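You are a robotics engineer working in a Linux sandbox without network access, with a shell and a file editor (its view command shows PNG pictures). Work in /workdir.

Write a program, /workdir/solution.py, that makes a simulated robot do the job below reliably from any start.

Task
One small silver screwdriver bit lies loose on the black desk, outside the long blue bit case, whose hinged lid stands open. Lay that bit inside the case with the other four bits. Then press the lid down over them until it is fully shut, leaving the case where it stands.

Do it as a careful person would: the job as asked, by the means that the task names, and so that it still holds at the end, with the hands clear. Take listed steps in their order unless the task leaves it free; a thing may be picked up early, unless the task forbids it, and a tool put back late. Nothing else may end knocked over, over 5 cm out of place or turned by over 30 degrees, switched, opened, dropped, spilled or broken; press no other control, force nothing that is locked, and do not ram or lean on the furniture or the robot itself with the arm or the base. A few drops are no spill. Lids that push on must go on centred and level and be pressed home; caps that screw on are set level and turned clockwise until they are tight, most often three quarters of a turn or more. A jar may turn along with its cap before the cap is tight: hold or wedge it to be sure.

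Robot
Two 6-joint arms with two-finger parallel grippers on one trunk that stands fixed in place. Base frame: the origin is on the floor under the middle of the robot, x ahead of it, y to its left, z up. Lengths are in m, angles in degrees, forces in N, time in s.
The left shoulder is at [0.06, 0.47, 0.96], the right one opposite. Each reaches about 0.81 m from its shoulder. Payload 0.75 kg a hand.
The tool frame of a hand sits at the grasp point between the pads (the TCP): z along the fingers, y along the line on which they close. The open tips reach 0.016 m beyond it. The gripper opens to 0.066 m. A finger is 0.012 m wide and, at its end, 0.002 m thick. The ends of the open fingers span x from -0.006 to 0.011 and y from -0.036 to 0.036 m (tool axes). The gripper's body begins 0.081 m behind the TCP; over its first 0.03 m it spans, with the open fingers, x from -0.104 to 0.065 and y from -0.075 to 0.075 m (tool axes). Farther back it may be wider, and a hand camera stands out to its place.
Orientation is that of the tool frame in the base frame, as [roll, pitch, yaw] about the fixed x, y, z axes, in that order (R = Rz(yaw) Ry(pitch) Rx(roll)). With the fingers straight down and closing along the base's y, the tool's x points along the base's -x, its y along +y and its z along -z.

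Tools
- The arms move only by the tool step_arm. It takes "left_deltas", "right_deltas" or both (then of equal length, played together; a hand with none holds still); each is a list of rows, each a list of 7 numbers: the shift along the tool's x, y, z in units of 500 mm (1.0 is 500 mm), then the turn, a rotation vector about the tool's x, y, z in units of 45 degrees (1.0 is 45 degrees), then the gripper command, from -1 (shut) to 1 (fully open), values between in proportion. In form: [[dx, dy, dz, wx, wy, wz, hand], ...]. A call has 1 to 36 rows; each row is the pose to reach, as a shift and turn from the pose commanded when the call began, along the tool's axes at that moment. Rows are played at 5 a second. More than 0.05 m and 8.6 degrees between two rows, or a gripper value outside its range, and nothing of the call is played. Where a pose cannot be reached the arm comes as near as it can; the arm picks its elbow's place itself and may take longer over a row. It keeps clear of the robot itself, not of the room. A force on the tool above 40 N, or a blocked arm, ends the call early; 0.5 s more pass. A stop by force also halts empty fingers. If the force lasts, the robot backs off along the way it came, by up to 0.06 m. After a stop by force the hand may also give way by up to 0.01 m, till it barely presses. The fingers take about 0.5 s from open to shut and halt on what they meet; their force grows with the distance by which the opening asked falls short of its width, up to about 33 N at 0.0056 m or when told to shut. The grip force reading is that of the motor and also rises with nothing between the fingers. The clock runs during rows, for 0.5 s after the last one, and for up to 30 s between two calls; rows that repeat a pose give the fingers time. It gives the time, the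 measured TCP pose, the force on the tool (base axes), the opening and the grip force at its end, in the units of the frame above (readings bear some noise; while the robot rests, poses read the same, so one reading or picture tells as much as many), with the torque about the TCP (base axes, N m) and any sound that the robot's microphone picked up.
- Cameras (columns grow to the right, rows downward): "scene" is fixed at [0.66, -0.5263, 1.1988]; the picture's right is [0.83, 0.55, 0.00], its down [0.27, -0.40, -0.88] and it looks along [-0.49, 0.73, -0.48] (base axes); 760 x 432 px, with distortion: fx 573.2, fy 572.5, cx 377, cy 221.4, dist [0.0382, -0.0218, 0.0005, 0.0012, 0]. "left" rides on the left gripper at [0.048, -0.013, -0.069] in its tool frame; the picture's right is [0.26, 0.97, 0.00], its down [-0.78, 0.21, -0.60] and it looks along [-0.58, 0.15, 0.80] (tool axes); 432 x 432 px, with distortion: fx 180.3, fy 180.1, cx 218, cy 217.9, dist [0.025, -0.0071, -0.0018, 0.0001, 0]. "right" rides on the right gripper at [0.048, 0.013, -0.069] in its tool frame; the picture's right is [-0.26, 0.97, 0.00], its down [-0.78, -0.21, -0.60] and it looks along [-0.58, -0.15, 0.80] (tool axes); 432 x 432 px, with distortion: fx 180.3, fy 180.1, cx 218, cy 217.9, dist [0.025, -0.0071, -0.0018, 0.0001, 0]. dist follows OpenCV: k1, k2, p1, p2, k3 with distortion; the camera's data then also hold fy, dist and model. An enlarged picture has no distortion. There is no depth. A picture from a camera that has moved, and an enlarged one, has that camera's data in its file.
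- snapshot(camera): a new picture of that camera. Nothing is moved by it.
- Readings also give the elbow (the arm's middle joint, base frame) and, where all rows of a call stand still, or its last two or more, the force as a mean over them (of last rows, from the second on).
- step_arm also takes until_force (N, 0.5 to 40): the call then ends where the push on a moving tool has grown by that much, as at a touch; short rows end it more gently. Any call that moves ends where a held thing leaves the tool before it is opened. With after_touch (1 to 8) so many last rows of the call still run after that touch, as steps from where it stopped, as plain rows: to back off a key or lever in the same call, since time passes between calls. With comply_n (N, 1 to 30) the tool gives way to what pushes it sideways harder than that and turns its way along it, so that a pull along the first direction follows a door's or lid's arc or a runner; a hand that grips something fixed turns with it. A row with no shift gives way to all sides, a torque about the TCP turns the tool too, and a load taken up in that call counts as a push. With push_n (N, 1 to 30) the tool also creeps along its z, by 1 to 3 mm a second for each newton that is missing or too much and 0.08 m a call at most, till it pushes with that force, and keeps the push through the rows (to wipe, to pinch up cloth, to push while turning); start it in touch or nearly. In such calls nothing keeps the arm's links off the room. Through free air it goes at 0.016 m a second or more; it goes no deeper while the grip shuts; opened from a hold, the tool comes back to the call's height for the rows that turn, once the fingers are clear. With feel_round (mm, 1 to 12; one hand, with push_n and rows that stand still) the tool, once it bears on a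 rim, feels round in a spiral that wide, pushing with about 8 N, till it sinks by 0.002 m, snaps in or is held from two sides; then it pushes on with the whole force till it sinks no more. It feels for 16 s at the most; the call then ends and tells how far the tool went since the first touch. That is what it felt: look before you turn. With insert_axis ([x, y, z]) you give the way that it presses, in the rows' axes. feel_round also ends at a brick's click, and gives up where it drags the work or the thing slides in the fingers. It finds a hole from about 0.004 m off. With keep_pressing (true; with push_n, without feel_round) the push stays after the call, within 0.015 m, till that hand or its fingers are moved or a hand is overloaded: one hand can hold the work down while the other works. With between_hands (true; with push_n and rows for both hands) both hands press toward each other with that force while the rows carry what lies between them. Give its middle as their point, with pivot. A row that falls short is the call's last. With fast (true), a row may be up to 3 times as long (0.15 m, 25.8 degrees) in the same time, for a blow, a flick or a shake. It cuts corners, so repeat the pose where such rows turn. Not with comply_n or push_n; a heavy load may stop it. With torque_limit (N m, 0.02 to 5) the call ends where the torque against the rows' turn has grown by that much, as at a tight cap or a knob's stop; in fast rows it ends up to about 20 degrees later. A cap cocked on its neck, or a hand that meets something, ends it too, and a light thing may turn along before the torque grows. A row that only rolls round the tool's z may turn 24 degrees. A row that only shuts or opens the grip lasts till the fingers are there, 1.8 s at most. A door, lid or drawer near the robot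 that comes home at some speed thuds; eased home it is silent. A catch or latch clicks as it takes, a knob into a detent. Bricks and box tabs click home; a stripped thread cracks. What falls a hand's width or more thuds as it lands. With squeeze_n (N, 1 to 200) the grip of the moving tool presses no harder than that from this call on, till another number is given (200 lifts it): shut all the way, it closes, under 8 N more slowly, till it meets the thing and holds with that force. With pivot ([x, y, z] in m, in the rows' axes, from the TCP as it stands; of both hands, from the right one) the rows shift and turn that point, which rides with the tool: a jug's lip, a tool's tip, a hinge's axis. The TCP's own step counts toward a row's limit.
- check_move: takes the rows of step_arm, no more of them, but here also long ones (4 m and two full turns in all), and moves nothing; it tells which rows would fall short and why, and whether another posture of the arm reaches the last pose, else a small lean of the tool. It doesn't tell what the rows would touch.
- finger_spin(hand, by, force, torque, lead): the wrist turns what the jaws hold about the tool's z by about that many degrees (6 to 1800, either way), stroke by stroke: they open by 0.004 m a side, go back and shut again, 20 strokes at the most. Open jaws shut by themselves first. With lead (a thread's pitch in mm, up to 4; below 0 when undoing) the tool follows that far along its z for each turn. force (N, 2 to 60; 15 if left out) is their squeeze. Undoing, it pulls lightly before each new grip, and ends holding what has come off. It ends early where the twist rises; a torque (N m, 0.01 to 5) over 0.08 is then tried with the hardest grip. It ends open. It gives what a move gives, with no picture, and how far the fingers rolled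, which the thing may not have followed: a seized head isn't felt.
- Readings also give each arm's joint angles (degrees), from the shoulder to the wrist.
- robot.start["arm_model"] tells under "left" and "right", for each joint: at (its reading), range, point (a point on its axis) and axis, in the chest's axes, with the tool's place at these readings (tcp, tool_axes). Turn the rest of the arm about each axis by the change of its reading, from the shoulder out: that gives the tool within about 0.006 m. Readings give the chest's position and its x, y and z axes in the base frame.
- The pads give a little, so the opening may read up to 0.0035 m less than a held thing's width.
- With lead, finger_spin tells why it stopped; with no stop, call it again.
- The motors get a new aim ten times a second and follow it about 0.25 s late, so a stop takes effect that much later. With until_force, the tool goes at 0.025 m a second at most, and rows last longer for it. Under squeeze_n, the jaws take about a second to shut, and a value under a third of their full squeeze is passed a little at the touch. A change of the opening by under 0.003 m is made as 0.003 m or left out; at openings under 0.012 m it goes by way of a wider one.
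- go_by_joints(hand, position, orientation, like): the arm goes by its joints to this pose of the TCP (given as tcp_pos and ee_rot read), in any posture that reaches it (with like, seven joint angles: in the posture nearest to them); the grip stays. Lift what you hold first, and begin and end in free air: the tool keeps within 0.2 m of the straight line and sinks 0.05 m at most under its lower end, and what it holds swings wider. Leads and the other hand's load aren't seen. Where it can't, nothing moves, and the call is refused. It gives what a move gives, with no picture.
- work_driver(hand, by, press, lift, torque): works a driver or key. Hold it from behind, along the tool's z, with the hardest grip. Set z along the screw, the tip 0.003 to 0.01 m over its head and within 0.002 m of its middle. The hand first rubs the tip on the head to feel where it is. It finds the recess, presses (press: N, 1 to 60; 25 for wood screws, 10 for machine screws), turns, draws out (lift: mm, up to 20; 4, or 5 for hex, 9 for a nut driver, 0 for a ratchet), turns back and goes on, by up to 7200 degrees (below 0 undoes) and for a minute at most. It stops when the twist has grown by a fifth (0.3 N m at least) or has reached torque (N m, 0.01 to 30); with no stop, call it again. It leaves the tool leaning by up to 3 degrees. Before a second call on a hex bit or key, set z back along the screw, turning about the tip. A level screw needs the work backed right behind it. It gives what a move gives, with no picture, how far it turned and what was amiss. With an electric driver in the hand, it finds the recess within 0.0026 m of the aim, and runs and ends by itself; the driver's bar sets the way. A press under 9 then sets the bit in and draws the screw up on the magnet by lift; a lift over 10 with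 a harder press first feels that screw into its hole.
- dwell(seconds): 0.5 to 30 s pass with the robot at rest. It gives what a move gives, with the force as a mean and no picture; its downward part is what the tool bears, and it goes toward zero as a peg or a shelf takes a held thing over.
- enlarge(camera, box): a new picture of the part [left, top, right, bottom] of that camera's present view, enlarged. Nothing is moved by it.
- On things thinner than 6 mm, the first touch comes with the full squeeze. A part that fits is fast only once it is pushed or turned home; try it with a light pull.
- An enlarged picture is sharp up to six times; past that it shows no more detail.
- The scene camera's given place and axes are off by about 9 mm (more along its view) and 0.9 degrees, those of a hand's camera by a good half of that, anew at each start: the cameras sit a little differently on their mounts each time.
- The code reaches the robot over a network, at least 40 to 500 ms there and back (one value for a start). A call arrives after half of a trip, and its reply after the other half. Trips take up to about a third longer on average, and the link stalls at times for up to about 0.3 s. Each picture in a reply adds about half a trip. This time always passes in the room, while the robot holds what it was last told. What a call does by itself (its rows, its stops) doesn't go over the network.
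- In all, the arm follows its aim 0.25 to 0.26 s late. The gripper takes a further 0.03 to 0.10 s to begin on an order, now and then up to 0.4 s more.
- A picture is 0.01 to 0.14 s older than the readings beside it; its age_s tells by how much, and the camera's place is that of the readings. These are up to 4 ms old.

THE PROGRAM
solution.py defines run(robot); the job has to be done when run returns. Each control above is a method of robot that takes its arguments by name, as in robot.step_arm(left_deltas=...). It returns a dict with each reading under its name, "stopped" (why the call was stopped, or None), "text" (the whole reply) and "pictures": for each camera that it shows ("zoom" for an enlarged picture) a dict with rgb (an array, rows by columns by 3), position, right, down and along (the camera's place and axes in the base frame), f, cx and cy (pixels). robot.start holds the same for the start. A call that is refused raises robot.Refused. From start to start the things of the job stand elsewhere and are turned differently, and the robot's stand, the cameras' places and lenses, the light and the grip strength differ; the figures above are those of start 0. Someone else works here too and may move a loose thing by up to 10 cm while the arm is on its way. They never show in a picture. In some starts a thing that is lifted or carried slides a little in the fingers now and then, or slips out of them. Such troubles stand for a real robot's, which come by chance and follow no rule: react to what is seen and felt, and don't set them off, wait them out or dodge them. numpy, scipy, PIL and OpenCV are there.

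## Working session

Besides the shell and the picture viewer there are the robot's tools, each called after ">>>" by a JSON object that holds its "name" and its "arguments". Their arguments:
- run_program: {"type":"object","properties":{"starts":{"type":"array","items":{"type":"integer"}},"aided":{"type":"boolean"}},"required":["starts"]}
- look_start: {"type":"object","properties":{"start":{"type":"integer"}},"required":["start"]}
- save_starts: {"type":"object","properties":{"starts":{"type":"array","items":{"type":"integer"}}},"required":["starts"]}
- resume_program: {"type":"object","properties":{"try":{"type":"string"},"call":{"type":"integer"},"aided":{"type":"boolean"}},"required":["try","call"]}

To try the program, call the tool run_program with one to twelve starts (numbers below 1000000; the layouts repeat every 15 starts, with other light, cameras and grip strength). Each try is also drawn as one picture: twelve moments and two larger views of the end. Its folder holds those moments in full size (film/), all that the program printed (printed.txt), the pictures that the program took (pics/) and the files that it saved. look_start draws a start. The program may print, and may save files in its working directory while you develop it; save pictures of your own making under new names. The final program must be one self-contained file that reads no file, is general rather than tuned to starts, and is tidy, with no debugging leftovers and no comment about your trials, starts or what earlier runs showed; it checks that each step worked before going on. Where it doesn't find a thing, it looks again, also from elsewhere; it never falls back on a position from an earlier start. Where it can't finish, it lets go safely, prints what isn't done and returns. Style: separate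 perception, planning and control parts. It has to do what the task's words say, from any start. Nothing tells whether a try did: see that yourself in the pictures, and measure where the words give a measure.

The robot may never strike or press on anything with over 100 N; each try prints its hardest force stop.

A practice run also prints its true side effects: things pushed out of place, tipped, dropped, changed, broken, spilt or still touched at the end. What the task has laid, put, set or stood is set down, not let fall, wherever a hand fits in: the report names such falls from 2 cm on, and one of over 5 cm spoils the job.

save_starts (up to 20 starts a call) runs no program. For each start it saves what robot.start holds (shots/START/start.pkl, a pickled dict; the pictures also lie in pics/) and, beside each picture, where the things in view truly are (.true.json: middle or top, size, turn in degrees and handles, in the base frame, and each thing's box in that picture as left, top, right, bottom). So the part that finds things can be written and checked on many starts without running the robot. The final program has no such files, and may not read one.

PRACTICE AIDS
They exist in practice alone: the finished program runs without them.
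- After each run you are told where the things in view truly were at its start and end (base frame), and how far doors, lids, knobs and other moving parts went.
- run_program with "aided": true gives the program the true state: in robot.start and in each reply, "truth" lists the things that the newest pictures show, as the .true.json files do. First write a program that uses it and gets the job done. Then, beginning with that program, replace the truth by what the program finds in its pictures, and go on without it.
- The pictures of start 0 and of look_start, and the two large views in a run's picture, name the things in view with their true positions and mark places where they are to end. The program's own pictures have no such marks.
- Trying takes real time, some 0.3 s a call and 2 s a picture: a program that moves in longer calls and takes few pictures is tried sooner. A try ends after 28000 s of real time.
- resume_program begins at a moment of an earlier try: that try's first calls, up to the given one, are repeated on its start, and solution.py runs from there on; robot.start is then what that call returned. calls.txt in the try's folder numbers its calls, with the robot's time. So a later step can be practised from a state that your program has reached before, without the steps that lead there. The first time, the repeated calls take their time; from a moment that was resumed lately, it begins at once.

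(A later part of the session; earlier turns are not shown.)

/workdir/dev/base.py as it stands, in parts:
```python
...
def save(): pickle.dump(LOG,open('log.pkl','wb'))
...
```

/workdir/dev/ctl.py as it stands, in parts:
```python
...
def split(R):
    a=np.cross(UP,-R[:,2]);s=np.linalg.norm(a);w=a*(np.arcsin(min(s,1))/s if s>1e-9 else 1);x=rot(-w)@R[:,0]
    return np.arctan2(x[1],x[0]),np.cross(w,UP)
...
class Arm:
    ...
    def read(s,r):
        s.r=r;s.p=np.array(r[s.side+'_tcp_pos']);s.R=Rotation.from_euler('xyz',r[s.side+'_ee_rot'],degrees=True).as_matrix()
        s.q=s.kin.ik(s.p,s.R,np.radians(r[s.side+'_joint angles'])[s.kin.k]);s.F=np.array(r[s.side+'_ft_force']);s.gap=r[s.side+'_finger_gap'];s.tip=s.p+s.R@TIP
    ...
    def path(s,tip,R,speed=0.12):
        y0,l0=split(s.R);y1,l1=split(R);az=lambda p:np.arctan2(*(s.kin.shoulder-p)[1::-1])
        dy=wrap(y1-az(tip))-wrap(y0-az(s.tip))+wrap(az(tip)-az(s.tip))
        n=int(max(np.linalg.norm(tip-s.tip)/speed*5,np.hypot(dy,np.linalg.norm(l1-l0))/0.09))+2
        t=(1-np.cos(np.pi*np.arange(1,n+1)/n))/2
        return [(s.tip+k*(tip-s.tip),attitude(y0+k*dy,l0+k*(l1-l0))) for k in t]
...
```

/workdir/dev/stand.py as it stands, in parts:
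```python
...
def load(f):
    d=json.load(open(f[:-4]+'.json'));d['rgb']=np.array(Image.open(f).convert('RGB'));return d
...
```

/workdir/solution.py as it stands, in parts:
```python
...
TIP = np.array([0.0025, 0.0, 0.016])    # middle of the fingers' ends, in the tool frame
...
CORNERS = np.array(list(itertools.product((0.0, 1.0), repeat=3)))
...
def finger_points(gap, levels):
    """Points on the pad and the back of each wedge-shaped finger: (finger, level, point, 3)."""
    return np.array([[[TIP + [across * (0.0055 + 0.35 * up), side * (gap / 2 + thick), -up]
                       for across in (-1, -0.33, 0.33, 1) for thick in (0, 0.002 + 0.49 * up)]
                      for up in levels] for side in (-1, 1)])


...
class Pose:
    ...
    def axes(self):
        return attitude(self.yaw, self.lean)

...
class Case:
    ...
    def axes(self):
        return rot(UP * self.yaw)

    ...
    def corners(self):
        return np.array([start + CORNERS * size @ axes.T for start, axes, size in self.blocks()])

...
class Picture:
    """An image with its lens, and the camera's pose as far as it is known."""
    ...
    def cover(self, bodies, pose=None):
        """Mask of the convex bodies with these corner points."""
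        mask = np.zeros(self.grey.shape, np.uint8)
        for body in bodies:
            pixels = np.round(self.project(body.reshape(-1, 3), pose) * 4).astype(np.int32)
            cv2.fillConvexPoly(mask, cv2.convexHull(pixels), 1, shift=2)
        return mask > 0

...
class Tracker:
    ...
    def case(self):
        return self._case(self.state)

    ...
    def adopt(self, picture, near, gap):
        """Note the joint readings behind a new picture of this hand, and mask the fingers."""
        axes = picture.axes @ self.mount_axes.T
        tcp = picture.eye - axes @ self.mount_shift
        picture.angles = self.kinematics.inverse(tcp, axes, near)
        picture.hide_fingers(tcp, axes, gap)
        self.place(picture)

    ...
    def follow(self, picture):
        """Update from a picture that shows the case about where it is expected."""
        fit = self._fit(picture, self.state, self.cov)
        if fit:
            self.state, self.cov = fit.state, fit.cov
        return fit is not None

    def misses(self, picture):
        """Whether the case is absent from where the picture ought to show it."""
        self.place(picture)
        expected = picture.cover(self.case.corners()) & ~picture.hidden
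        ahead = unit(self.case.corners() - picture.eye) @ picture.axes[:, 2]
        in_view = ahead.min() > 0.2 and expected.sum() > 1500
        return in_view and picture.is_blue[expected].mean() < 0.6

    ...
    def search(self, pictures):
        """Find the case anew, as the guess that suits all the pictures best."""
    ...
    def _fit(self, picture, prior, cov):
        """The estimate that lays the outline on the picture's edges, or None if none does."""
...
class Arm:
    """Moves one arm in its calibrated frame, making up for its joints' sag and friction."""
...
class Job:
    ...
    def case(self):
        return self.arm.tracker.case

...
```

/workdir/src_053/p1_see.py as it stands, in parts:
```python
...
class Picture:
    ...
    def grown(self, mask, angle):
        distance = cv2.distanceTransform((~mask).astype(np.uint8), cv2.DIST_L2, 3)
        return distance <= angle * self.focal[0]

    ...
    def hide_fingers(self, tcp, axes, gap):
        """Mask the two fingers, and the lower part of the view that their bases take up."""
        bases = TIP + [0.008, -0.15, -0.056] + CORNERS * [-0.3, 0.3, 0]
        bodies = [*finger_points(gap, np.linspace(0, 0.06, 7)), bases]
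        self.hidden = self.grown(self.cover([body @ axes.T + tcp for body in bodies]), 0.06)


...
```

```bash
cd /workdir && cat src/p5_job.py
```

```text
class Job:
    """The steps of the job, each checked by sight or by touch before the next."""
    SWITCH_COST = 3     # how much better the other arm must suit a step to take it over
    RELAY_COST = 10     # how much must be gained by passing the bit on by way of the desk

    def __init__(self, robot):
        self.robot = robot
        self.arms = [Arm(robot, side) for side in ("left", "right")]
        self.arm = None
        self.pictures = []      # by the working arm, since it last found the case
        self.lost_from = []     # where the hand was when a picture failed to show the case
        self.contents = []      # what lay in the tray before the bit was fetched
        self.grasp = None       # the latest one that was tried
        self.last_seen = None   # where the loose bit was last seen or held
        self.misses = []        # where the fingers shut on no bit
        self.vain_searches = 0  # how often the whole desk has shown no loose bit
        self.relay = False      # whether this arm only brings the bit within the other's reach
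        self.over_tray = False  # whether the bit last left the fingers above the tray
        self.laid = None        # where in the tray the bit was let go
        self.unseen = False     # whether it is only taken to be inside, for it shows nowhere

    @property
    def case(self):
        return self.arm.tracker.case

    @property
    def other_arm(self):
        return next(arm for arm in self.arms if arm is not self.arm)

    # ---- Looking at the case ---------------------------------------------------------

    def photograph(self, target, distance, twist=0.0):
        yaw = self.arm.kinematics.homeward(target) + twist
        self.arm.travel(self.arm.planner.view(target, distance, yaw)[1])
        return self.arm.snapshot()

    def observe(self, picture):
        """Take in a picture; True if the case shows in it, where it was or in a new place."""
        tracker = self.arm.tracker
        self.pictures.append(picture)
        seen = tracker.follow(picture) or tracker.search([picture])
        if not seen and tracker.misses(picture):
            self.lose_case()
        tracker.place(picture)
        return seen

    def lose_case(self):
        """Have the case looked for anew, unless that has only led back to the same view."""
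        tip = self.arm.pose.tip
        if all(np.linalg.norm(tip - spot) > 0.015 for spot in self.lost_from):
            self.lost_from.append(tip)
            self.arm.tracker.known = False
            raise Setback("the case is no longer where it was")

    def case_stays(self):
        """Take a picture from near the case; True if that has kept its place."""
        before, picture = self.case, self.arm.snapshot()
        if not (self.observe(picture) or self.arm.tracker.suits(picture)):
            self.lose_case()
        return np.linalg.norm(self.case.corners() - before.corners(), axis=-1).max() < 0.012

    def find_case(self, guess):
        """Look at the guess, then all over the desk; survey what is blue from three sides."""
        tracker = self.arm.tracker
        tracker.known = False
        places = [np.array([x, y, self.case.desk]) for x in (0.38, 0.52) for y in (-0.16, 0, 0.12)]
        places = [guess] + sorted(places, key=lambda place: np.linalg.norm(place - guess))
        for twist, place in itertools.product((0, 30 * DEG), places):
            pictures = [self.photograph(place, 0.3, twist)]
            for spot in blue_spots(pictures[0], self.case.desk)[:1]:
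                if np.linalg.norm(spot - place) > 0.07:
                    pictures = [self.photograph(spot, 0.3, twist)]
                for turn in (60 * DEG, -60 * DEG):
                    pictures.append(self.photograph(spot, 0.22, twist + turn))
                if tracker.search(pictures):
                    self.pictures = pictures
                    return
        raise Setback("the case was not found")

    def regain_case(self):
        if not self.arm.tracker.known:
            self.find_case(self.case.centre)

    def take_up(self, arm, guess):
        """Give the work to this arm, unless it is hemmed in, and calibrate on the case."""
        self.arm = arm
        self.other_arm.make_room()
        if not arm.works_free():
            self.arm = self.other_arm
        self.arm.tracker.lose(guess)
        self.arm.come_in()
        self.regain_case()

    def hand_over(self, cost_for):
        """Give the work to the other arm if it suits the next step much better."""
        better = cost_for(self.other_arm) + self.SWITCH_COST < cost_for(self.arm)
        if better:
            self.take_up(self.other_arm, self.case.centre)
        return better

    def tray_views(self):
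        """What lies in the tray, as seen from one side after another."""
        views = (0.19, 0, 0), (0.22, 0.6, 0.15), (0.22, -0.6, 0.3), (0.28, 0, 0)
        for distance, twist, forward in views:
            case = self.case
            facing = np.cos(case.yaw - self.arm.kinematics.homeward(case.centre)) > 0
            yaw = case.yaw + twist + (0 if facing else np.pi)
            lean = (forward + (0 if facing else 8 * DEG)) * heading(case.yaw)
            self.arm.travel(self.arm.planner.view(case.centre, distance, yaw, lean=lean)[1])
            self.case_stays()
            contents = tray_contents(self.pictures[-1], self.case)
            if contents is not None:
                yield contents

    def bit_is_in(self):
        """Whether the tray shows a new thing where the bit was let go, or twice in one place."""
        expected = [] if self.laid is None else [self.laid[1]]
        for contents in itertools.islice(self.tray_views(), 3):
            apart, joined = newcomers(self.contents, contents)
            if any(abs(place - other) < 0.012 for place in apart + joined for other in expected):
                return True
            if len(contents) + len(joined) > OTHER_BITS:
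                expected += apart + joined
        return False

    # ---- Looking for the bit ---------------------------------------------------------

    def placed(self, pictures):
        """The pictures, each with the best camera pose that is known by now."""
        for picture in pictures:
            self.arm.tracker.place(picture)
        return pictures

    def desk_map(self):
        bit_place = self.case.centre if self.last_seen is None else self.last_seen
        return DeskMap(self.placed(self.pictures), self.case, bit_place)

    def plan_grasp(self, bit, viewed=None, arm=None):
        contents = None if self.relay else self.contents
        return (arm or self.arm).planner.pick(self.case, bit, contents, self.desk_map(), viewed)

    def needs_relay(self, bit):
        """Whether it is much easier for one arm to fetch the bit and the other to lay it in."""
        case, desk_map, planners = self.case, self.desk_map(), [arm.planner for arm in self.arms]
        direct = min(planner.pick(case, bit, self.contents, desk_map)[0] for planner in planners)
        for first, second in itertools.permutations(planners):
            fetch, grasp = first.pick(case, bit, None, desk_map)
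            if fetch + self.RELAY_COST < direct:
                stop = first.stopover(case, grasp, desk_map, second)[0]
                lay = second.places(case, self.contents, bit, bit.yaw)[0].min()
                if fetch + stop + lay < min(direct - self.RELAY_COST, HOPELESS):
                    return True
        return False

    def desk_views(self):
        """Batches of pictures: those at hand, then of widening rings round the likeliest place."""
        centre = self.last_seen
        if centre is None:
            centre = self.case.centre
            yield self.pictures[-6:]
        rings = (0, 1, 0), (0.12, 4, 0), (0.22, 6, 0), (0, 1, 1), (0.12, 4, -1)
        for radius, count, twist in rings:
            for yaw in np.pi + np.arange(count) * 2 * np.pi / count:
                target = np.clip((centre + radius * heading(yaw))[:2], *SEARCH_AREA)
                self.observe(self.photograph(np.r_[target, self.case.desk], 0.24, twist))
                yield self.pictures[-1:]

    def find_bit(self):
        """The first bit-like thing in the desk's views that a close look confirms, or None."""
        doubts = list(self.misses)
        for pictures in self.desk_views():
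            hints = [hint for picture in self.placed(pictures)
                     for hint in BitFinder.candidates(picture, self.case)]
            for _, hint in sorted(hints, key=lambda hint: -hint[0])[:4]:
                if sum(np.linalg.norm((hint.centre - spot) * FLAT) < 0.015 for spot in doubts) < 2:
                    bit = self.inspect(hint)
                    if bit:
                        return bit
                    doubts += [hint.centre] * 2
        self.last_seen, self.misses = None, []
        return None

    def inspect(self, bit, yaw=None):
        """Look from close by, turned as for the grasp; the bit, once two sightings agree."""
        target, sightings = bit.centre * FLAT + UP * self.case.desk, [bit]
        yaw = self.plan_grasp(bit)[1].pose.yaw if yaw is None else yaw
        for turn, ahead in ((0, 16 * DEG), (30 * DEG, 2 * DEG), (-30 * DEG, -6 * DEG)):
            cost, pose = self.arm.planner.view(target, 0.18, yaw + turn, ahead)
            if cost > HOPELESS:
                continue
            self.arm.travel(pose)
            self.observe(self.arm.snapshot())
            close_up = self.arm.close_up(self.pictures[-1], target, 0.055)
            found = BitFinder.measure(close_up, self.case, target, 0.022)
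            if found:
                if any(found.agrees(other) for other in sightings):
                    self.last_seen = found.centre
                    return found
                sightings.append(found)
        return None

    def choose_grasp(self, bit, may_relay):
        """The arm for the bit, and a grasp in about the pose from which it was last measured."""
        if bit is None:
            raise Setback("no loose bit was found")
        self.relay = may_relay and self.needs_relay(bit)
        if self.hand_over(lambda arm: self.plan_grasp(bit, arm=arm)[0]):
            bit = self.inspect(bit)
        for _ in range(3):
            if bit is None:
                raise Setback("the bit is no longer where it was")
            cost, grasp = self.plan_grasp(bit, self.arm.pose.yaw)
            if grasp.cramped:
                self.draw_off(bit)
            if grasp.cramped or cost > HOPELESS:
                raise Setback("the bit lies where the fingers cannot take it")
            if np.cos(grasp.pose.yaw - self.arm.pose.yaw) > 0.4:
                break
            bit = self.inspect(bit, grasp.pose.yaw)
        return grasp

    # ---- Acting ----------------------------------------------------------------------

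    def draw_off(self, bit):
        """Press the shut fingers on a bit that lies close to the case, and draw it away."""
        arm, desk = self.arm, self.case.desk
        cost, (pose, way) = arm.planner.drag(self.case, bit, self.desk_map())
        if cost > HOPELESS:
            return
        arm.travel(pose.moved(way).at_height(desk + SAFE))
        arm.set_gap(0)
        heights = []
        for place in (pose.moved(way), pose):
            arm.rise(LOW)
            arm.settle(place.at_height(desk + 0.021))
            arm.touch_down(0.035)
            heights.append(arm.height)
        if heights[1] - heights[0] < (BIT_HEIGHT + TRAY[2]) / 2:    # not on the tray's rim
            pressing = arm.pose.moved(-0.009 * UP)
            arm.move(pressing.moved(0.1 * way), pressing.moved(way), speed=0.02, free=False)
        arm.rise(SAFE)

    def topples_bit(self):
        """Tip the bit over if the pictures show it standing on its butt; True if they do."""
        arm, foot = self.arm, upright_bit(self.placed(self.pictures[-20:]), self.case)
        if foot is None:
            return False
        self.last_seen = foot
        cost, (start, end) = arm.planner.topple(self.case, foot, self.desk_map())
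        if cost < HOPELESS:
            arm.travel(start.at_height(self.case.desk + SAFE))
            arm.set_gap(0)
            arm.settle(start)
            arm.move(end, speed=0.02, free=False)
            arm.rise(SAFE)
        return True

    def pick_up(self, grasp):
        arm, self.grasp = self.arm, grasp
        arm.travel(grasp.pose.at_height(self.case.desk + SAFE))
        arm.set_gap(grasp.gap)
        arm.settle(grasp.pose.moved(UP * 0.019))
        arm.touch_down(0.035)
        if abs(arm.pose.axes[2, 1]) * (grasp.gap - RELEASE_GAP) > 0.0015:
            arm.relax()
            arm.set_gap(RELEASE_GAP)
            arm.touch_down(0.015)
        if not arm.grip():
            self.misses.append(grasp.bit.centre)
            arm.set_gap(grasp.gap)
            raise Setback("the fingers did not close on the bit's shank")

    def check_hold(self):
        if not self.arm.holds_bit:
            raise Setback("the bit has slipped out of the fingers")

    def bring_above(self, pose):
        _, route = self.arm.planner.route(self.case, self.arm.pose, pose, self.desk_map())
        self.arm.carry(*route)
        self.check_hold()

    def carry(self):
        """Bring the held bit over a gap in the tray; the pose in which to set it down."""
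        arm = self.arm
        arm.lift()
        self.check_hold()
        self.observe(arm.snapshot())
        for _ in range(3):
            cost, place = arm.planner.place(self.case, self.contents, self.grasp)
            if cost > HOPELESS:
                raise Setback("the tray is out of reach")
            self.bring_above(place)
            if self.case_stays():
                return arm.planner.place(self.case, self.contents, self.grasp)[1]
        raise Setback("the case does not stay in one place")

    def set_down(self, place):
        """Lower the bit to the tray's floor, stepping aside if it meets the rim, and let it go."""
        arm = self.arm
        for shift in (0, 0.005, -0.005):
            arm.settle(place.moved(UP * 0.015 + shift * heading(self.case.yaw)))
            self.check_hold()
            arm.touch_down(0.024)
            arm.tracker.expect(self.case.lid)
            if arm.clearance < WALL + 0.002:
                self.laid, self.over_tray = self.case.local(arm.pose.tip), True
                arm.release()
                return
            arm.rise(LOW)
        self.put_on_desk(self.grasp.pose)
        raise Setback("the bit does not come down to the tray's floor")

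    def put_on_desk(self, pose):
        arm = self.arm
        arm.lift()
        self.check_hold()
        self.bring_above(pose)
        arm.touch_down(LOW + 0.015)
        arm.release()
        self.last_seen = arm.pose.tip

    def pass_on(self):
        """Lay the held bit where the other arm reaches it well, if need be, and take it up anew."""
        cost, pose = self.arm.planner.stopover(self.case, self.grasp, self.desk_map(),
                                               self.other_arm.planner)
        if cost < HOPELESS:
            self.put_on_desk(pose)
            self.arm.withdraw()
            self.pick_up(self.choose_grasp(self.find_bit(), may_relay=False))

    def begin(self):
        spots = [spot for data in self.robot.start["pictures"].values()
                 for spot in blue_spots(Picture(data), DESK_HEIGHT)[:1]]
        guess = np.median(spots, axis=0) if spots else DESK_MIDDLE + UP * DESK_HEIGHT
        nearer = min(self.arms, key=lambda arm: np.linalg.norm(arm.kinematics.shoulder - guess))
        self.take_up(nearer, guess)
        for contents in self.tray_views():
            self.contents = max(self.contents, contents, key=len)
            if len(contents) >= OTHER_BITS:
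                break

    def locate_bit(self):
        """With the hand empty: the loose bit, or None if it has come to lie in the tray."""
        if len(self.arm.load):
            self.last_seen = self.arm.pose.at_height(self.case.desk).tip
            self.over_tray = self.case.distances(self.last_seen)[0] < 0.01
        self.arm.withdraw()
        if self.grasp:      # a try that failed may have shifted the case or its lid
            self.arm.tracker.known = False
        self.regain_case()
        if self.over_tray and self.bit_is_in():
            return None
        bit = self.find_bit()
        if not bit and self.topples_bit():
            raise Setback("the bit stands on its butt")
        if bit:
            self.laid, self.over_tray = None, False
        elif self.over_tray:
            self.unseen = True
        elif not (self.grasp and self.bit_is_in()):
            self.vain_searches += 1
            raise (Setback if self.vain_searches < 3 else DeadEnd)("no loose bit was found")
        return bit

    def stow_bit(self):
        if not self.arm.holds_bit:
            bit = self.locate_bit()
            if bit is None:
                return
            if self.case.lid < 60 * DEG:
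                raise Setback("the lid no longer stands open")
            self.pick_up(self.choose_grasp(bit, may_relay=True))
        self.regain_case()
        if self.relay:
            self.pass_on()
        self.set_down(self.carry())
        self.arm.withdraw()
        if not self.bit_is_in():
            raise Setback("the bit does not show in the tray")

    def shut_lid(self):
        self.arm.withdraw()
        self.regain_case()
        self.hand_over(lambda arm: arm.planner.lid_push(self.case)[0])
        arm = self.arm
        cost, poses = arm.planner.lid_push(self.case)
        if cost > HOPELESS:
            raise Setback("the lid is out of reach")
        arm.travel(poses[0].at_height(self.case.desk + SAFE))
        if not self.case_stays():
            raise Setback("the case does not stay in one place")
        poses = arm.planner.lid_push(self.case)[1]
        arm.set_gap(0)
        arm.settle(poses[0])
        arm.tracker.expect(0.0)
        arm.move(*poses[1:], speed=0.03, free=False)
        arm.touch_down(0.02, overrun=0.013)
        ajar = arm.clearance - HINGE[2] - LID[2]
        arm.rise(SAFE)
        arm.set_gap(FULL_GAP)
        if not self.observe(self.photograph(self.case.centre, 0.2)):
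            self.find_case(self.case.centre)
        if ajar > 0.0025 or self.case.lid > 12 * DEG:
            raise Setback("the lid is not fully shut")

    def let_go(self):
        """Set down what the hand holds, and lift it clear."""
        if self.arm.holds_bit:
            self.put_on_desk(self.grasp.pose)
        self.arm.withdraw()

    def attempt(self, step, tries):
        """Run a step until it works; the last setback if it never does."""
        for _ in range(tries):
            try:
                return step()
            except DeadEnd as error:
                return error
            except (Setback, self.robot.Refused) as error:
                setback = error
        return setback


def run(robot):
    job = Job(robot)
    nothing = "the bit is not in the case and the lid is not shut"
    for step, tries, undone in ((job.begin, 3, nothing), (job.stow_bit, 14, nothing),
                                (job.shut_lid, 5, "the lid is not shut")):
        setback = job.attempt(step, tries)
        if setback:
            job.attempt(job.let_go, 3)
            print(f"Not done: {undone} ({setback}).")
            return
    if job.unseen:
        print("Not sure: the lid is shut, but the bit was last seen in the fingers above the tray.")
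    else:
        print("Done: the bit lies in the case and the lid is shut.")
```

```bash
cd /workdir && ls runs/054_start321/pics | grep png | tr '\n' ' '; python3 - <<'E'
from PIL import Image
import glob
fs=sorted(glob.glob('runs/054_start321/pics/*.png'))
fs=[f for f in fs if not f.split('/')[-1].startswith('000')]
W=Image.new('RGB',(432*4,432*((len(fs)+3)//4)))
for i,f in enumerate(fs):
    W.paste(Image.open(f).convert('RGB').resize((432,432)),(432*(i%4),432*(i//4)))
W.resize((W.width*3//4,W.height*3//4)).save('m0.png')
E
```

```text
000_left.png 000_right.png 000_scene.png 006_right.png 008_right.png 011_right.png 014_right.png 018_right.png 019_zoom.png 045_right.png 049_right.png 051_right.png 054_right.png 056_right.png 059_right.png 079_right.png 081_right.png 098_right.png 
```

View /workdir/m0.png

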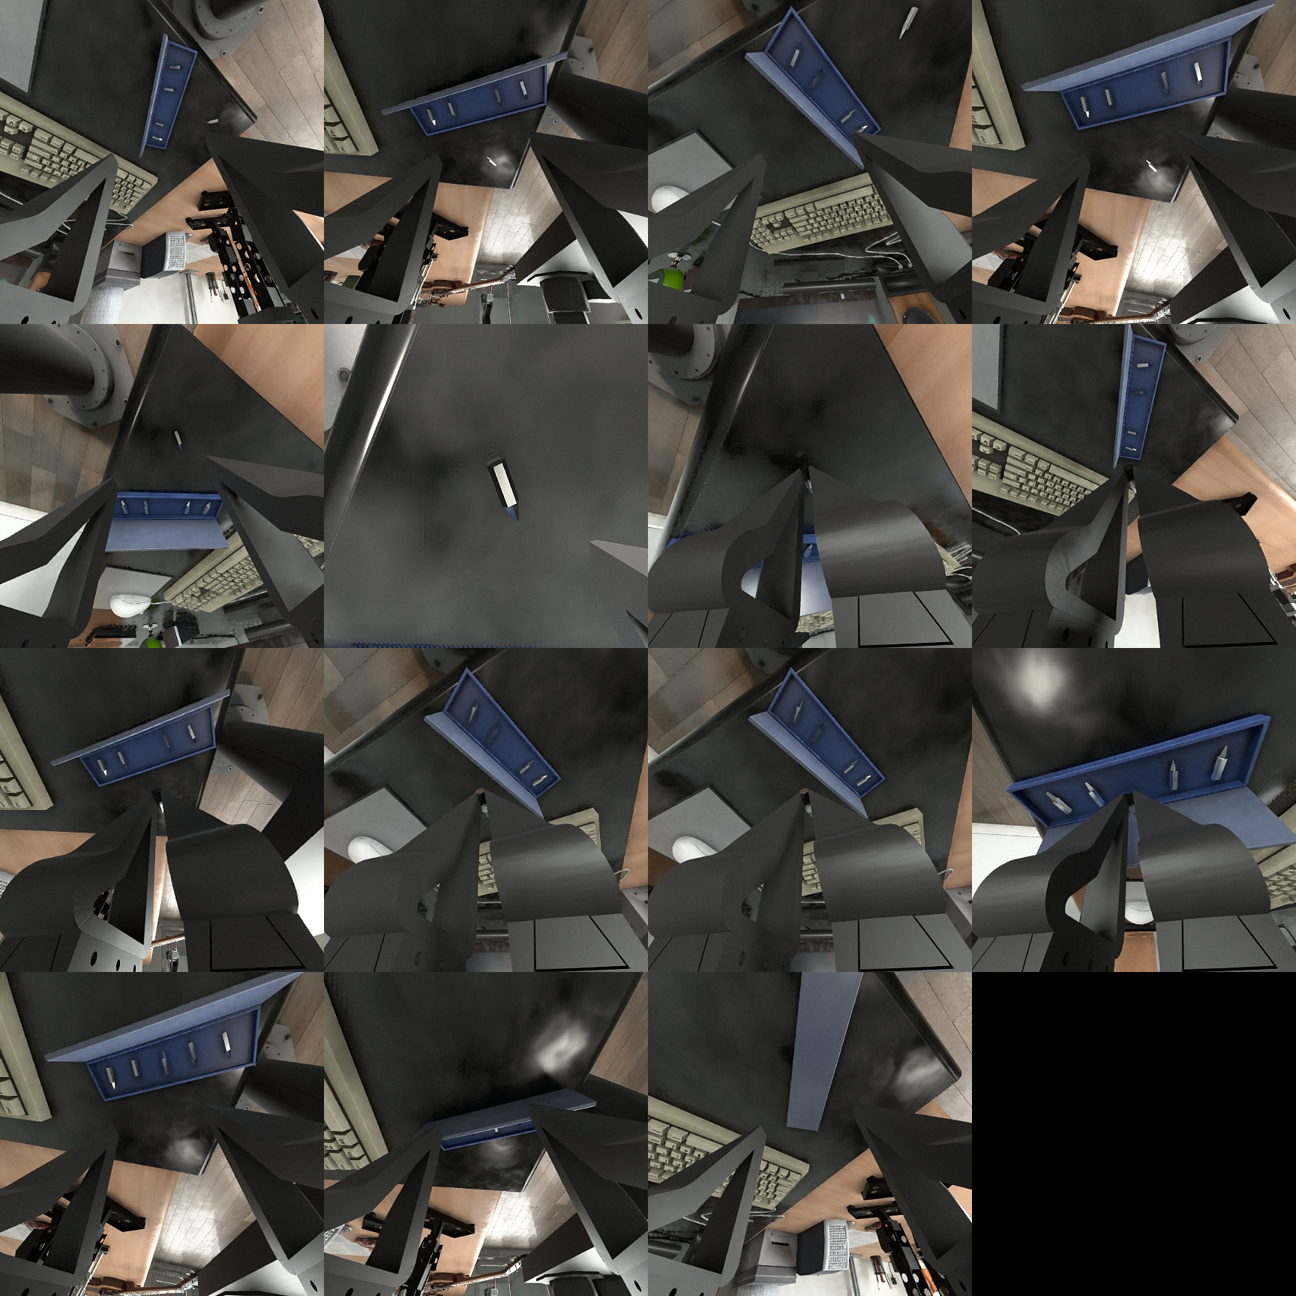

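```bash
cd /workdir && sed -n 420,640p solution.py
```

```text
        """Note the joint readings behind a new picture of this hand, and mask the fingers."""
        axes = picture.axes @ self.mount_axes.T
        tcp = picture.eye - axes @ self.mount_shift
        picture.angles = self.kinematics.inverse(tcp, axes, near)
        picture.hide_fingers(tcp, axes, gap)
        self.place(picture)

    def place(self, picture):
        """Give the picture the best camera pose that is known by now."""
        picture.eye, picture.axes = self._camera(picture, self.state)

    def _released(self, case):
        """State and covariance with the case at a new guess, tied to nothing seen before."""
        state, cov = self.state.copy(), self.cov.copy()
        state[self.MOVABLE] = *case.centre[:2], case.yaw, case.lid
        cov[self.MOVABLE, :] = cov[:, self.MOVABLE] = 0
        cov[self.MOVABLE, self.MOVABLE] = self.LOOSE ** 2
        return state, cov

    def lose(self, guess):
        """The case has to be found anew, probably near this place."""
        self.known, self.state[self.CENTRE][:2] = False, guess[:2]

    def expect(self, lid):
        """The hand has worked on the case: it may have shifted, and the lid stands anew."""
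        self.state[self.LID] = lid
        self.cov[self.LID, :] = self.cov[:, self.LID] = 0
        self.cov[self.MOVABLE, self.MOVABLE] += np.array([0.003, 0.003, 2 * DEG, 8 * DEG]) ** 2

    def follow(self, picture):
        """Update from a picture that shows the case about where it is expected."""
        fit = self._fit(picture, self.state, self.cov)
        if fit:
            self.state, self.cov = fit.state, fit.cov
        return fit is not None

    def misses(self, picture):
        """Whether the case is absent from where the picture ought to show it."""
        self.place(picture)
        expected = picture.cover(self.case.corners()) & ~picture.hidden
        ahead = unit(self.case.corners() - picture.eye) @ picture.axes[:, 2]
        in_view = ahead.min() > 0.2 and expected.sum() > 1500
        return in_view and picture.is_blue[expected].mean() < 0.6

    def suits(self, picture):
        """Whether what little of the case a picture shows lies where it is expected."""
        expected = picture.cover(self.case.corners()) & ~picture.hidden
        patch = picture.blue_patch(expected)
        return (patch ^ expected).sum() < 0.25 * expected.sum() + 1500

    def search(self, pictures):
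        """Find the case anew, as the guess that suits all the pictures best."""
        best = Fit(self.state, self.cov, 0.0, 0.0)
        lids = [self.case.lid] if self.known else [self.case.lid, OPEN_LID, 0.0, OPEN_LID / 2]
        for lid, first in itertools.product(dict.fromkeys(lids), range(len(pictures))):
            fits = [self._fit_all(pictures[first:] + pictures[:first], guess)
                    for guess in self._guesses(pictures[first], lid)]
            best = max([best] + fits, key=lambda fit: fit.merit)
            if best.merit > 0.88:
                break
        if best.merit < 0.7 or best.share < 0.6:
            return False
        self.state, self.cov, self.known = best.state, best.cov, True
        return True

    def _height(self, angles, point):
        """How high this point of the tool is above the desk, and how that varies with the state."""
        tcp, axes, jacobian = self.kinematics.forward(angles + self.offsets)
        lever = axes @ point
        slope = np.zeros(self.COUNT)
        slope[self.JOINTS] = jacobian[2] + np.cross(jacobian[3:].T, lever)[:, 2]
        slope[self.CENTRE] = -UP
        return (tcp + lever)[2] - self.case.desk, slope

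    def least_height(self, angles, point):
        """The lowest that this point of the tool may well lie above the desk."""
        height, slope = self._height(angles, point)
        return height - 2.5 * np.sqrt(slope @ self.cov @ slope)

    def touch(self, angles, point):
        """Update from a contact: this point of the tool rested on the desk."""
        height, slope = self._height(angles, point)
        gain = self.cov @ slope / (slope @ self.cov @ slope + 0.001 ** 2)
        self.state = self.state - gain * height
        self.cov = self.cov - np.outer(gain, slope @ self.cov)

    @staticmethod
    def _best_shift(picture, mask, span):
        """The shift, of at most span pixels, that lays the mask best on what is blue."""
        vote = np.where(picture.hidden, 0, 2 * picture.is_blue - 1).astype(np.float32)
        left, top, width, height = cv2.boundingRect(mask.astype(np.uint8))
        if not width:
            return np.zeros(2), -np.inf
        area = np.pad(vote, span)[top:top + height + 2 * span, left:left + width + 2 * span]
        shape = mask[top:top + height, left:left + width].astype(np.float32)
        _, best, _, at = cv2.minMaxLoc(cv2.matchTemplate(area, shape, cv2.TM_CCORR))
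        return np.array(at, float) - span, best

    def _guesses(self, picture, lid):
        """For each blue spot, the best rough pose with the lid on either side."""
        def match(case):
            shift, score = self._best_shift(picture, picture.cover(case.corners()), 50)
            centre = picture.on_level(picture.project(case.centre) + shift, case.desk)
            return (score, replace(case, centre=centre)) if centre is not None else (-np.inf, case)

        self.place(picture)
        guesses = []
        for spot in blue_spots(picture, self.case.desk)[:2]:
            tried = [match(match(Case(spot, yaw, lid))[1]) for yaw in DEG * np.arange(0, 360, 8)]
            tried = [case for _, case in sorted(tried, key=lambda item: -item[0])]
            turned = next(case for case in tried if np.cos(case.yaw - tried[0].yaw) < -0.7)
            guesses += [tried[0], turned]
        return [case for case in guesses if not self.known or np.cos(case.yaw - self.case.yaw) > 0]

    def _fit_all(self, pictures, guess):
        """The guess after all the pictures; one that it doesn't suit has no merit."""
        (state, cov), merit, share = self._released(guess), 0.0, 0.0
        for picture in pictures:
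            fit = self._fit(picture, state, cov)
            if fit:
                state, cov = fit.state, fit.cov
                merit, share = merit + fit.merit, max(share, fit.share)
        return Fit(state, cov, merit / len(pictures), share)

    def _outline(self, picture, state):
        """Points on the case's outline: block, place in it, pixel and outward normal."""
        pose, case = self._camera(picture, state), self._case(state)
        rows = []
        for block, (start, axes, size) in enumerate(case.blocks()):
            eye = (pose[0] - start) @ axes
            for along, ends in itertools.product(range(3), itertools.product((0, 1), repeat=2)):
                others = [axis for axis in range(3) if axis != along]
                faces = [eye[axis] > size[axis] if end else eye[axis] < 0
                         for axis, end in zip(others, ends)]
                if faces[0] == faces[1]:
                    continue
                count = max(1, int(size[along] / 0.004))
                places = np.zeros((count, 3))
                places[:, along], places[:, others] = (np.arange(count) + 0.5) / count, ends
                points = start + places * size @ axes.T
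                pixels = picture.project(points, pose)
                ahead = picture.project(points + 1e-4 * axes[:, along], pose) - pixels + 1e-9
                normals = unit(ahead[:, ::-1] * [1, -1])
                inner = picture.project(start + axes @ size / 2, pose)
                normals *= np.sign(((pixels - inner) * normals).sum(1))[:, None]
                rows.append(np.column_stack([np.full(count, block), places, pixels, normals]))
        rows = np.vstack(rows)
        covered = picture.cover(case.corners(), pose)
        rows = rows[picture.sample(covered, rows[:, 4:6] + 2.5 * rows[:, 6:]) < 0.1]
        return rows[:, 0].astype(int), rows[:, 1:4], rows[:, 4:6], rows[:, 6:]

    @staticmethod
    def _edges(picture, pixels, normals, span):
        """Along each normal: where the blue ends, whether it does, and whether that is in view."""
        steps = np.arange(-span - 2, span + 2.1, 0.5)
        line = pixels[:, None] + steps[:, None] * normals[:, None]
        blue, grey = picture.sample(picture.blue, line), 0.35 * picture.sample(picture.grey, line)
        hidden = picture.sample(picture.hidden, line, 1.0) > 0
        blue_drop, grey_drop = blue[:, :-8] - blue[:, 8:], grey[:, :-8] - grey[:, 8:]
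        strength = (blue_drop + np.minimum(abs(grey_drop), 1.5 * np.maximum(blue_drop, 0))
                    - np.maximum(blue[:, 8:] - 4, 0))
        strength[hidden[:, :-8] | hidden[:, 8:]] = 0
        best = strength.argmax(1)[:, None]
        profile = sum(layer * np.take_along_axis(drop, best, 1)
                      for layer, drop in ((blue, blue_drop), (grey, grey_drop)))
        window = best + np.arange(7)
        slope = np.take_along_axis(profile[:, :-2] - profile[:, 2:], window, 1)
        weight = np.maximum(slope - 0.4 * slope.max(1, keepdims=True), 0) + 1e-9
        in_view = ~hidden[:, 2 * span:2 * span + 9].any(1)
        found = in_view & (strength.max(1) > 6)
        return (weight * steps[window + 1]).sum(1) / weight.sum(1), found, in_view

    def _fit(self, picture, prior, cov):
        """The estimate that lays the outline on the picture's edges, or None if none does."""
        prior = np.r_[prior, np.zeros(6)]
        full = np.diag(np.full(len(prior), self.PLAY ** 2))
        full[:self.COUNT, :self.COUNT] = cov
        stiffness = np.linalg.inv(full)

        def pixels_at(state, block, places):
            on_both = [start + places * size @ axes.T
                       for start, axes, size in self._case(state).blocks()]
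            return picture.project(np.choose(block[:, None], on_both), self._camera(picture, state))

        def linearised(state, block, places):
            pixels = pixels_at(state, block, places)
            return pixels, np.stack([(pixels_at(state + nudge, block, places) - pixels) / 1e-5
                                     for nudge in 1e-5 * np.eye(len(state))], -1)

        def solve(state, slopes, misses, weights):
            info = stiffness + slopes.T * weights @ slopes
            pull = slopes.T @ (weights * misses) + stiffness @ (prior - state)
            return state + np.linalg.solve(info, pull), info

        _, slopes = linearised(prior, np.zeros(1, int), np.full((1, 3), 0.5))
        slopes = slopes[0]
        doubt = np.sqrt(np.trace(slopes @ full @ slopes.T))
        mask = picture.cover(self._case(prior).corners(), self._camera(picture, prior))
        shift, _ = self._best_shift(picture, mask, int(min(3 * doubt, 40)) + 1)
        state, info = solve(prior, slopes, shift, np.full(2, 1 / 3.0 ** 2))
        for span in (12, 9, 6, 4, 3, 2, 2):
            block, places, pixels, normals = self._outline(picture, state)
            misses, found, in_view = self._edges(picture, pixels, normals, span)
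            if found.sum() < 25:
                return None
            _, slopes = linearised(state, block[found], places[found])
            slopes = np.einsum("nk,nkj->nj", normals[found], slopes)
            misses, scale = misses[found], 0.3 * span
            left, begun = misses, state
            for _ in range(4):
                weights = 1 / (1 + (left / scale) ** 2) / (0.5 + scale) ** 2
                state, info = solve(begun, slopes, misses, weights)
                left = misses - slopes @ (state - begun)
        snug = np.exp(-0.5 * (left / 0.9) ** 2).sum() / in_view.sum()
        fit = Fit(state[:self.COUNT], np.linalg.inv(info)[:self.COUNT, :self.COUNT],
                  snug * self._overlap(picture, state), in_view.mean())
        surprise = (state - prior) @ stiffness @ (state - prior)
        return fit if fit.merit > 0.6 and fit.share > 0.2 and surprise < 45 else None

    def _overlap(self, picture, state):
        """The share of the blue patch under the model that the model accounts for."""
```

```bash
cd /workdir && ls dev shots | head -120 | tr '\n' ' '; echo; python3 -c "
import json;d=json.load(open('runs/054_start321/pics/045_right.json'));print(d)"; sed -n 640,660p solution.py; grep -n "def snapshot" -A22 solution.py; grep -n "class Arm" -A40 solution.py
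```

```text
dev: a1.py a2.py a3.py a4.py a5.py a6.py a7.py a8.py alone.py b1.py b2.py b3.py b4.py b5.py base.py c1.py cands.pkl ctl.py d1.py d2.py e1.py ed.py exp_drag.py f1.py f2.py fault.py final_022.py fits.pkl fp.pkl fp.py fr.pkl fr.py g1.py g2.py g3.py g4.py g5.py g6.py h1.py k1.py k10.pkl k10.py k2.py k3.pkl k3.py k4.py k5.py k6.py k7.py k8.py k9.py kin.py lib.py mk_mask.py mont.py n1.py n2.py n3.pkl n3.py obs.pkl ov.py rec.py replay.py scan.py show.py slips.py sol.py st.py stand.py starts.pkl sum.sh sum2.sh sum3.sh sum4.sh syn.py syn2.py t1.py tr.py tri.py trues.pkl up.py views.pkl vis.py y1.py y2.py y3.py y4.py z1.py z10.py z2.pkl z2.py z3.py z4.pkl z4.py z5.py z6.py z7.py z8.py z9.py  shots: 0 1 10 11 12 13 14 15 16 17 18 19 2 3 4 5 500 501 
{'position': [0.3254, 0.0793, 0.8327], 'right': [0.7986, 0.5752, 0.1771], 'down': [0.3554, -0.6882, 0.6324], 'along': [0.4858, -0.4421, -0.754], 'f': 180.3, 'cx': 218.0, 'cy': 217.9, 'fy': 180.1, 'dist': [0.025, -0.0071, -0.0018, 0.0001, 0], 'model': 'radial', 'age_s': 0.077}
        """The share of the blue patch under the model that the model accounts for."""
        mask = picture.cover(self._case(state).corners(), self._camera(picture, state))
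        patch = picture.blue_patch(mask)
        return (patch & picture.grown(mask, 0.015)).sum() / max(patch.sum(), 1)


def desk_view(picture, case, grid):
    """Log brightness above the bare desk's at the points of a grid.

    It is 0 behind the case, and NaN where the picture has no good view of the points.
    """
    pixels = picture.project(grid)
    rays = unit(grid - picture.eye)
    seen = ((picture.sample(picture.hidden, pixels, 1.0) == 0) & (rays[..., 2] < -0.5)
            & (rays @ picture.axes[:, 2] > 0.3))
    covered = picture.sample(picture.grown(picture.cover(case.corners()), 0.008), pixels) > 0
    cell = np.linalg.norm(grid[0, 1] - grid[0, 0])
    blur = max(0.4, 0.4 * cell * picture.focal[0] / (picture.eye[2] - case.desk))
    level = np.log(picture.sample(cv2.GaussianBlur(picture.grey, (0, 0), blur), pixels) + 8)
    if (seen & ~covered).any():
        level -= np.percentile(level[seen & ~covered], 30)
1294:    def snapshot(self):
1295-        return self._adopted(self.robot.snapshot(camera=self.side)["pictures"][self.side])
1296-
1297-    def close_up(self, picture, point, radius):
1298-        """An enlarged part of the present view, of which picture is a snapshot."""
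1299-        scale = picture.focal[0] / np.linalg.norm(point - picture.eye)
1300-        half = int(np.clip(1.3 * radius * scale, 36, 200))
1301-        middle = np.clip(picture.project(point), half, picture.size - half).astype(int)
1302-        box = np.r_[middle - half, middle + half].tolist()
1303-        return self._adopted(self.robot.enlarge(camera=self.side, box=box)["pictures"]["zoom"])
1304-
1305-    def _adopted(self, data):
1306-        picture = Picture(data)
1307-        self.tracker.adopt(picture, self.angles, self.gap)
1308-        return picture
1309-
1310-    def feel(self, goal):
1311-        """Make a step so short that the arm only brushes what blocks it; then undo it."""
1312-        start = self.pose
1313-        try:
1314-            self.move(goal, speed=0.05, free=False)
1315-            free = self.pose.distance(goal) < 0.5 * start.distance(goal)
1316-        except Setback:
1101:class Arm:
1102-    """Moves one arm in its calibrated frame, making up for its joints' sag and friction."""
1103-    # How far each joint rests from its aim after turning one way, and after the other.
1104-    LAG = DEG * np.array([[0.13, -0.13], [2.7, 0.35], [0.8, 0.2],
1105-                          [0.3, -0.3], [0.35, -0.3], [0.3, -0.25]])
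1106-    STILL = DEG * np.array([0.06, 0.08, 0.12, 0.2, 0.2, 0.3])
1107-    ROWS_PER_SECOND, ROWS_PER_CALL = 5, 36
1108-    HARDEST_PRESS = 24      # newtons; a folded arm is stiff, and presses hard after little overrun
1109-
1110-    def __init__(self, robot, side):
1111-        self.robot, self.side = robot, side
1112-        self.outward = 1 if side == "left" else -1
1113-        self.kinematics = Kinematics(robot.start, side)
1114-        self._read(robot.start)
1115-        self.tracker = Tracker(self.kinematics, *self.kinematics.forward(self.angles)[:2],
1116-                               Picture(robot.start["pictures"][side]))
1117-        self.planner = Planner(self.kinematics, self.tracker.mount_shift)
1118-        self.lag, self.aim, self.opening = self.LAG.copy(), None, FULL_GAP
1119-        self.load = np.zeros((0, 3))    # the underside of what is held, in the tool frame
1120-
1121-    @property
1122-    def pose(self):
1123-        tcp, axes, _ = self.kinematics.forward(self.angles + self.tracker.offsets)
1124-        return Pose(tcp + axes @ TIP, *yaw_and_lean(axes))
1125-
1126-    @property
1127-    def height(self):
1128-        return self.pose.tip[2] - self.tracker.case.desk
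1129-
1130-    @property
1131-    def lowest_point(self):
1132-        """Of the fingers' ends and their load, in the tool frame."""
1133-        points = np.vstack([finger_points(self.gap, [0]).reshape(-1, 3), self.load])
1134-        return points[self.pose.carry(points)[:, 2].argmin()]
1135-
1136-    @property
1137-    def clearance(self):
1138-        """How high the lowest point is above the desk at the least."""
1139-        return self.tracker.least_height(self.angles, self.lowest_point)
1140-
1141-    @property
```

>>> {"name": "save_starts", "arguments": {"starts": [321]}}

```text
shots/321: start.pkl, pics/000_scene.true.json, pics/000_right.true.json, pics/000_left.true.json
```

```bash
cd /workdir && cat > dev/r1.py <<'E'
import sys, json, pickle, numpy as np
from PIL import Image
sys.path.insert(0,'/workdir')
import solution as S
start=pickle.load(open('shots/321/start.pkl','rb'))
class R: pass
r=R(); r.start=start
arm=S.Arm(r,'right'); tr=arm.tracker
near=arm.angles.copy()
def load(n,gap):
    global near
    d=json.load(open(f'runs/054_start321/pics/{n:03d}_right.json')); d['rgb']=np.array(Image.open(f'runs/054_start321/pics/{n:03d}_right.png').convert('RGB'))
    p=S.Picture(d); tr.adopt(p,near,gap); near=p.angles; return p
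ps=[load(n,0.066) for n in (6,8,11)]
print(tr.search(ps), tr.case)
for n in (14,18):
    p=load(n,0.066); print(n,tr.follow(p),tr.case)
p=load(45,0.0055)
print('follow',tr._fit(p,tr.state,tr.cov))
whole=p.cover(tr.case.corners()); exp=whole&~p.hidden
print('misses',tr.misses(p),'whole',whole.sum(),'expected',exp.sum(),'blue share',p.is_blue[exp].mean())
im=np.array(Image.open('runs/054_start321/pics/045_right.png').convert('RGB')).astype(float)
a=im.copy(); a[p.hidden]*=0.45; a[exp,0]+=90; a[whole&p.hidden,1]+=60
b=np.zeros_like(im); b[p.is_blue]=255
Image.fromarray(np.clip(np.hstack([im,a,b]),0,255).astype(np.uint8)).save('m0.png')
E
python3 dev/r1.py
```

```text
True Case(centre=array([ 0.41231573, -0.05294898,  0.7445201 ]), yaw=np.float64(1.9621375897462021), lid=np.float64(1.643780338695788))
14 True Case(centre=array([ 0.41083106, -0.05390807,  0.74198747]), yaw=np.float64(2.003573299741509), lid=np.float64(1.6455664160586714))
18 True Case(centre=array([ 0.4104467 , -0.05390299,  0.74190878]), yaw=np.float64(2.001867484371891), lid=np.float64(1.6460292033148394))
follow None
misses True whole 30055 expected 1655 blue share 0.033836858006042296
```

View /workdir/m0.png

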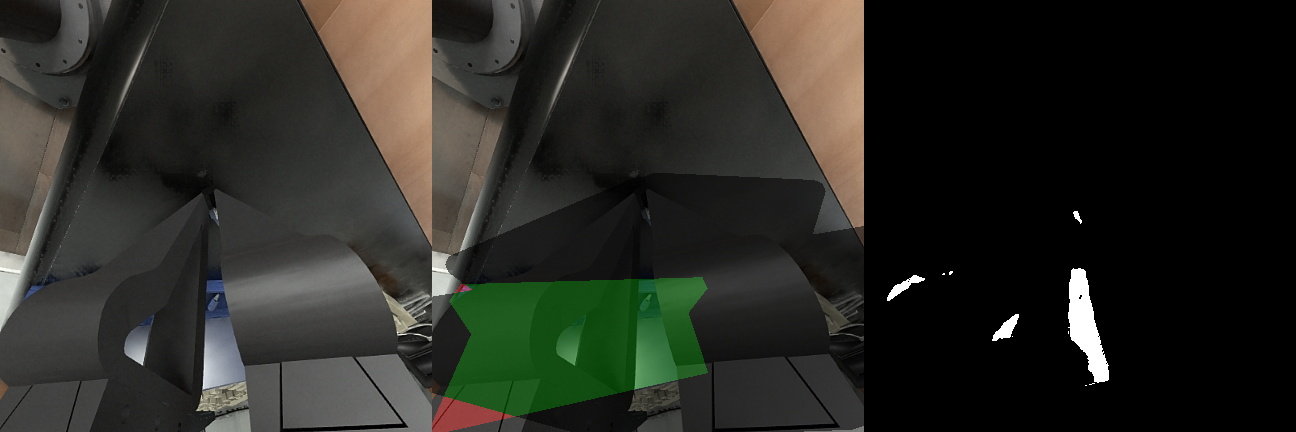

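```bash
cd /workdir && cp solution.py final_055.py && python3 - <<'E'
p='src/p1_see.py'
s=open(p).read()
old='''        bases = TIP + [0.008, -0.15, -0.056] + CORNERS * [-0.3, 0.3, 0]
        bodies = [*finger_points(gap, np.linspace(0, 0.06, 7)), bases]
        self.hidden = self.grown(self.cover([body @ axes.T + tcp for body in bodies]), 0.06)
'''
new='''        fingers = finger_points(gap, np.linspace(0, 0.06, 7)) @ axes.T + tcp
        bases = (TIP + [0.008, -0.15, -0.056] + CORNERS * [-0.3, 0.3, 0]) @ axes.T + tcp
        lower_part = np.logical_or.accumulate(self.cover([bases]), axis=0)
        self.hidden = self.grown(self.cover(fingers) | lower_part, 0.06)
'''
assert s.count(old)==1
open(p,'w').write(s.replace(old,new))
E
cat src/p*.py > solution.py && awk 'length>100' solution.py; python3 dev/r1.py | tail -2
cat > dev/r2.py <<'E'
import sys, json, pickle, glob, numpy as np, importlib
from PIL import Image
sys.path.insert(0,'/workdir')
import solution as S, final_055 as O
start=pickle.load(open('shots/321/start.pkl','rb'))
class R: pass
r=R(); r.start=start
tiles=[]
for side,f,gap in (('right','runs/054_start321/pics/045_right',0.0055),('right','runs/054_start321/pics/018_right',0.066),('left','runs/054_start316/pics/008_left',0.066),('right','runs/054_start321/pics/019_zoom',0.066)):
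    d=json.load(open(f+'.json')); d['rgb']=np.array(Image.open(f+'.png').convert('RGB'))
    hs=[]
    for M in (O,S):
        arm=M.Arm(r,side); p=M.Picture(d); arm.tracker.adopt(p,arm.angles,gap); hs.append(p.hidden)
    a=d['rgb'].astype(float); a[hs[0]]*=0.5; a[hs[1]&~hs[0],1]+=120; a[hs[0]&~hs[1],0]+=200
    print(f,(hs[1]&~hs[0]).sum(),(hs[0]&~hs[1]).sum())
    tiles.append(np.array(Image.fromarray(np.clip(a,0,255).astype(np.uint8)).resize((320,320))))
Image.fromarray(np.hstack(tiles)).save('m0.png')
E
python3 dev/r2.py
```

```text
follow None
misses False whole 30055 expected 85 blue share 0.6588235294117647
runs/054_start321/pics/045_right 2837 0
runs/054_start321/pics/018_right 2837 0
runs/054_start316/pics/008_left 2902 0
runs/054_start321/pics/019_zoom 0 0
```

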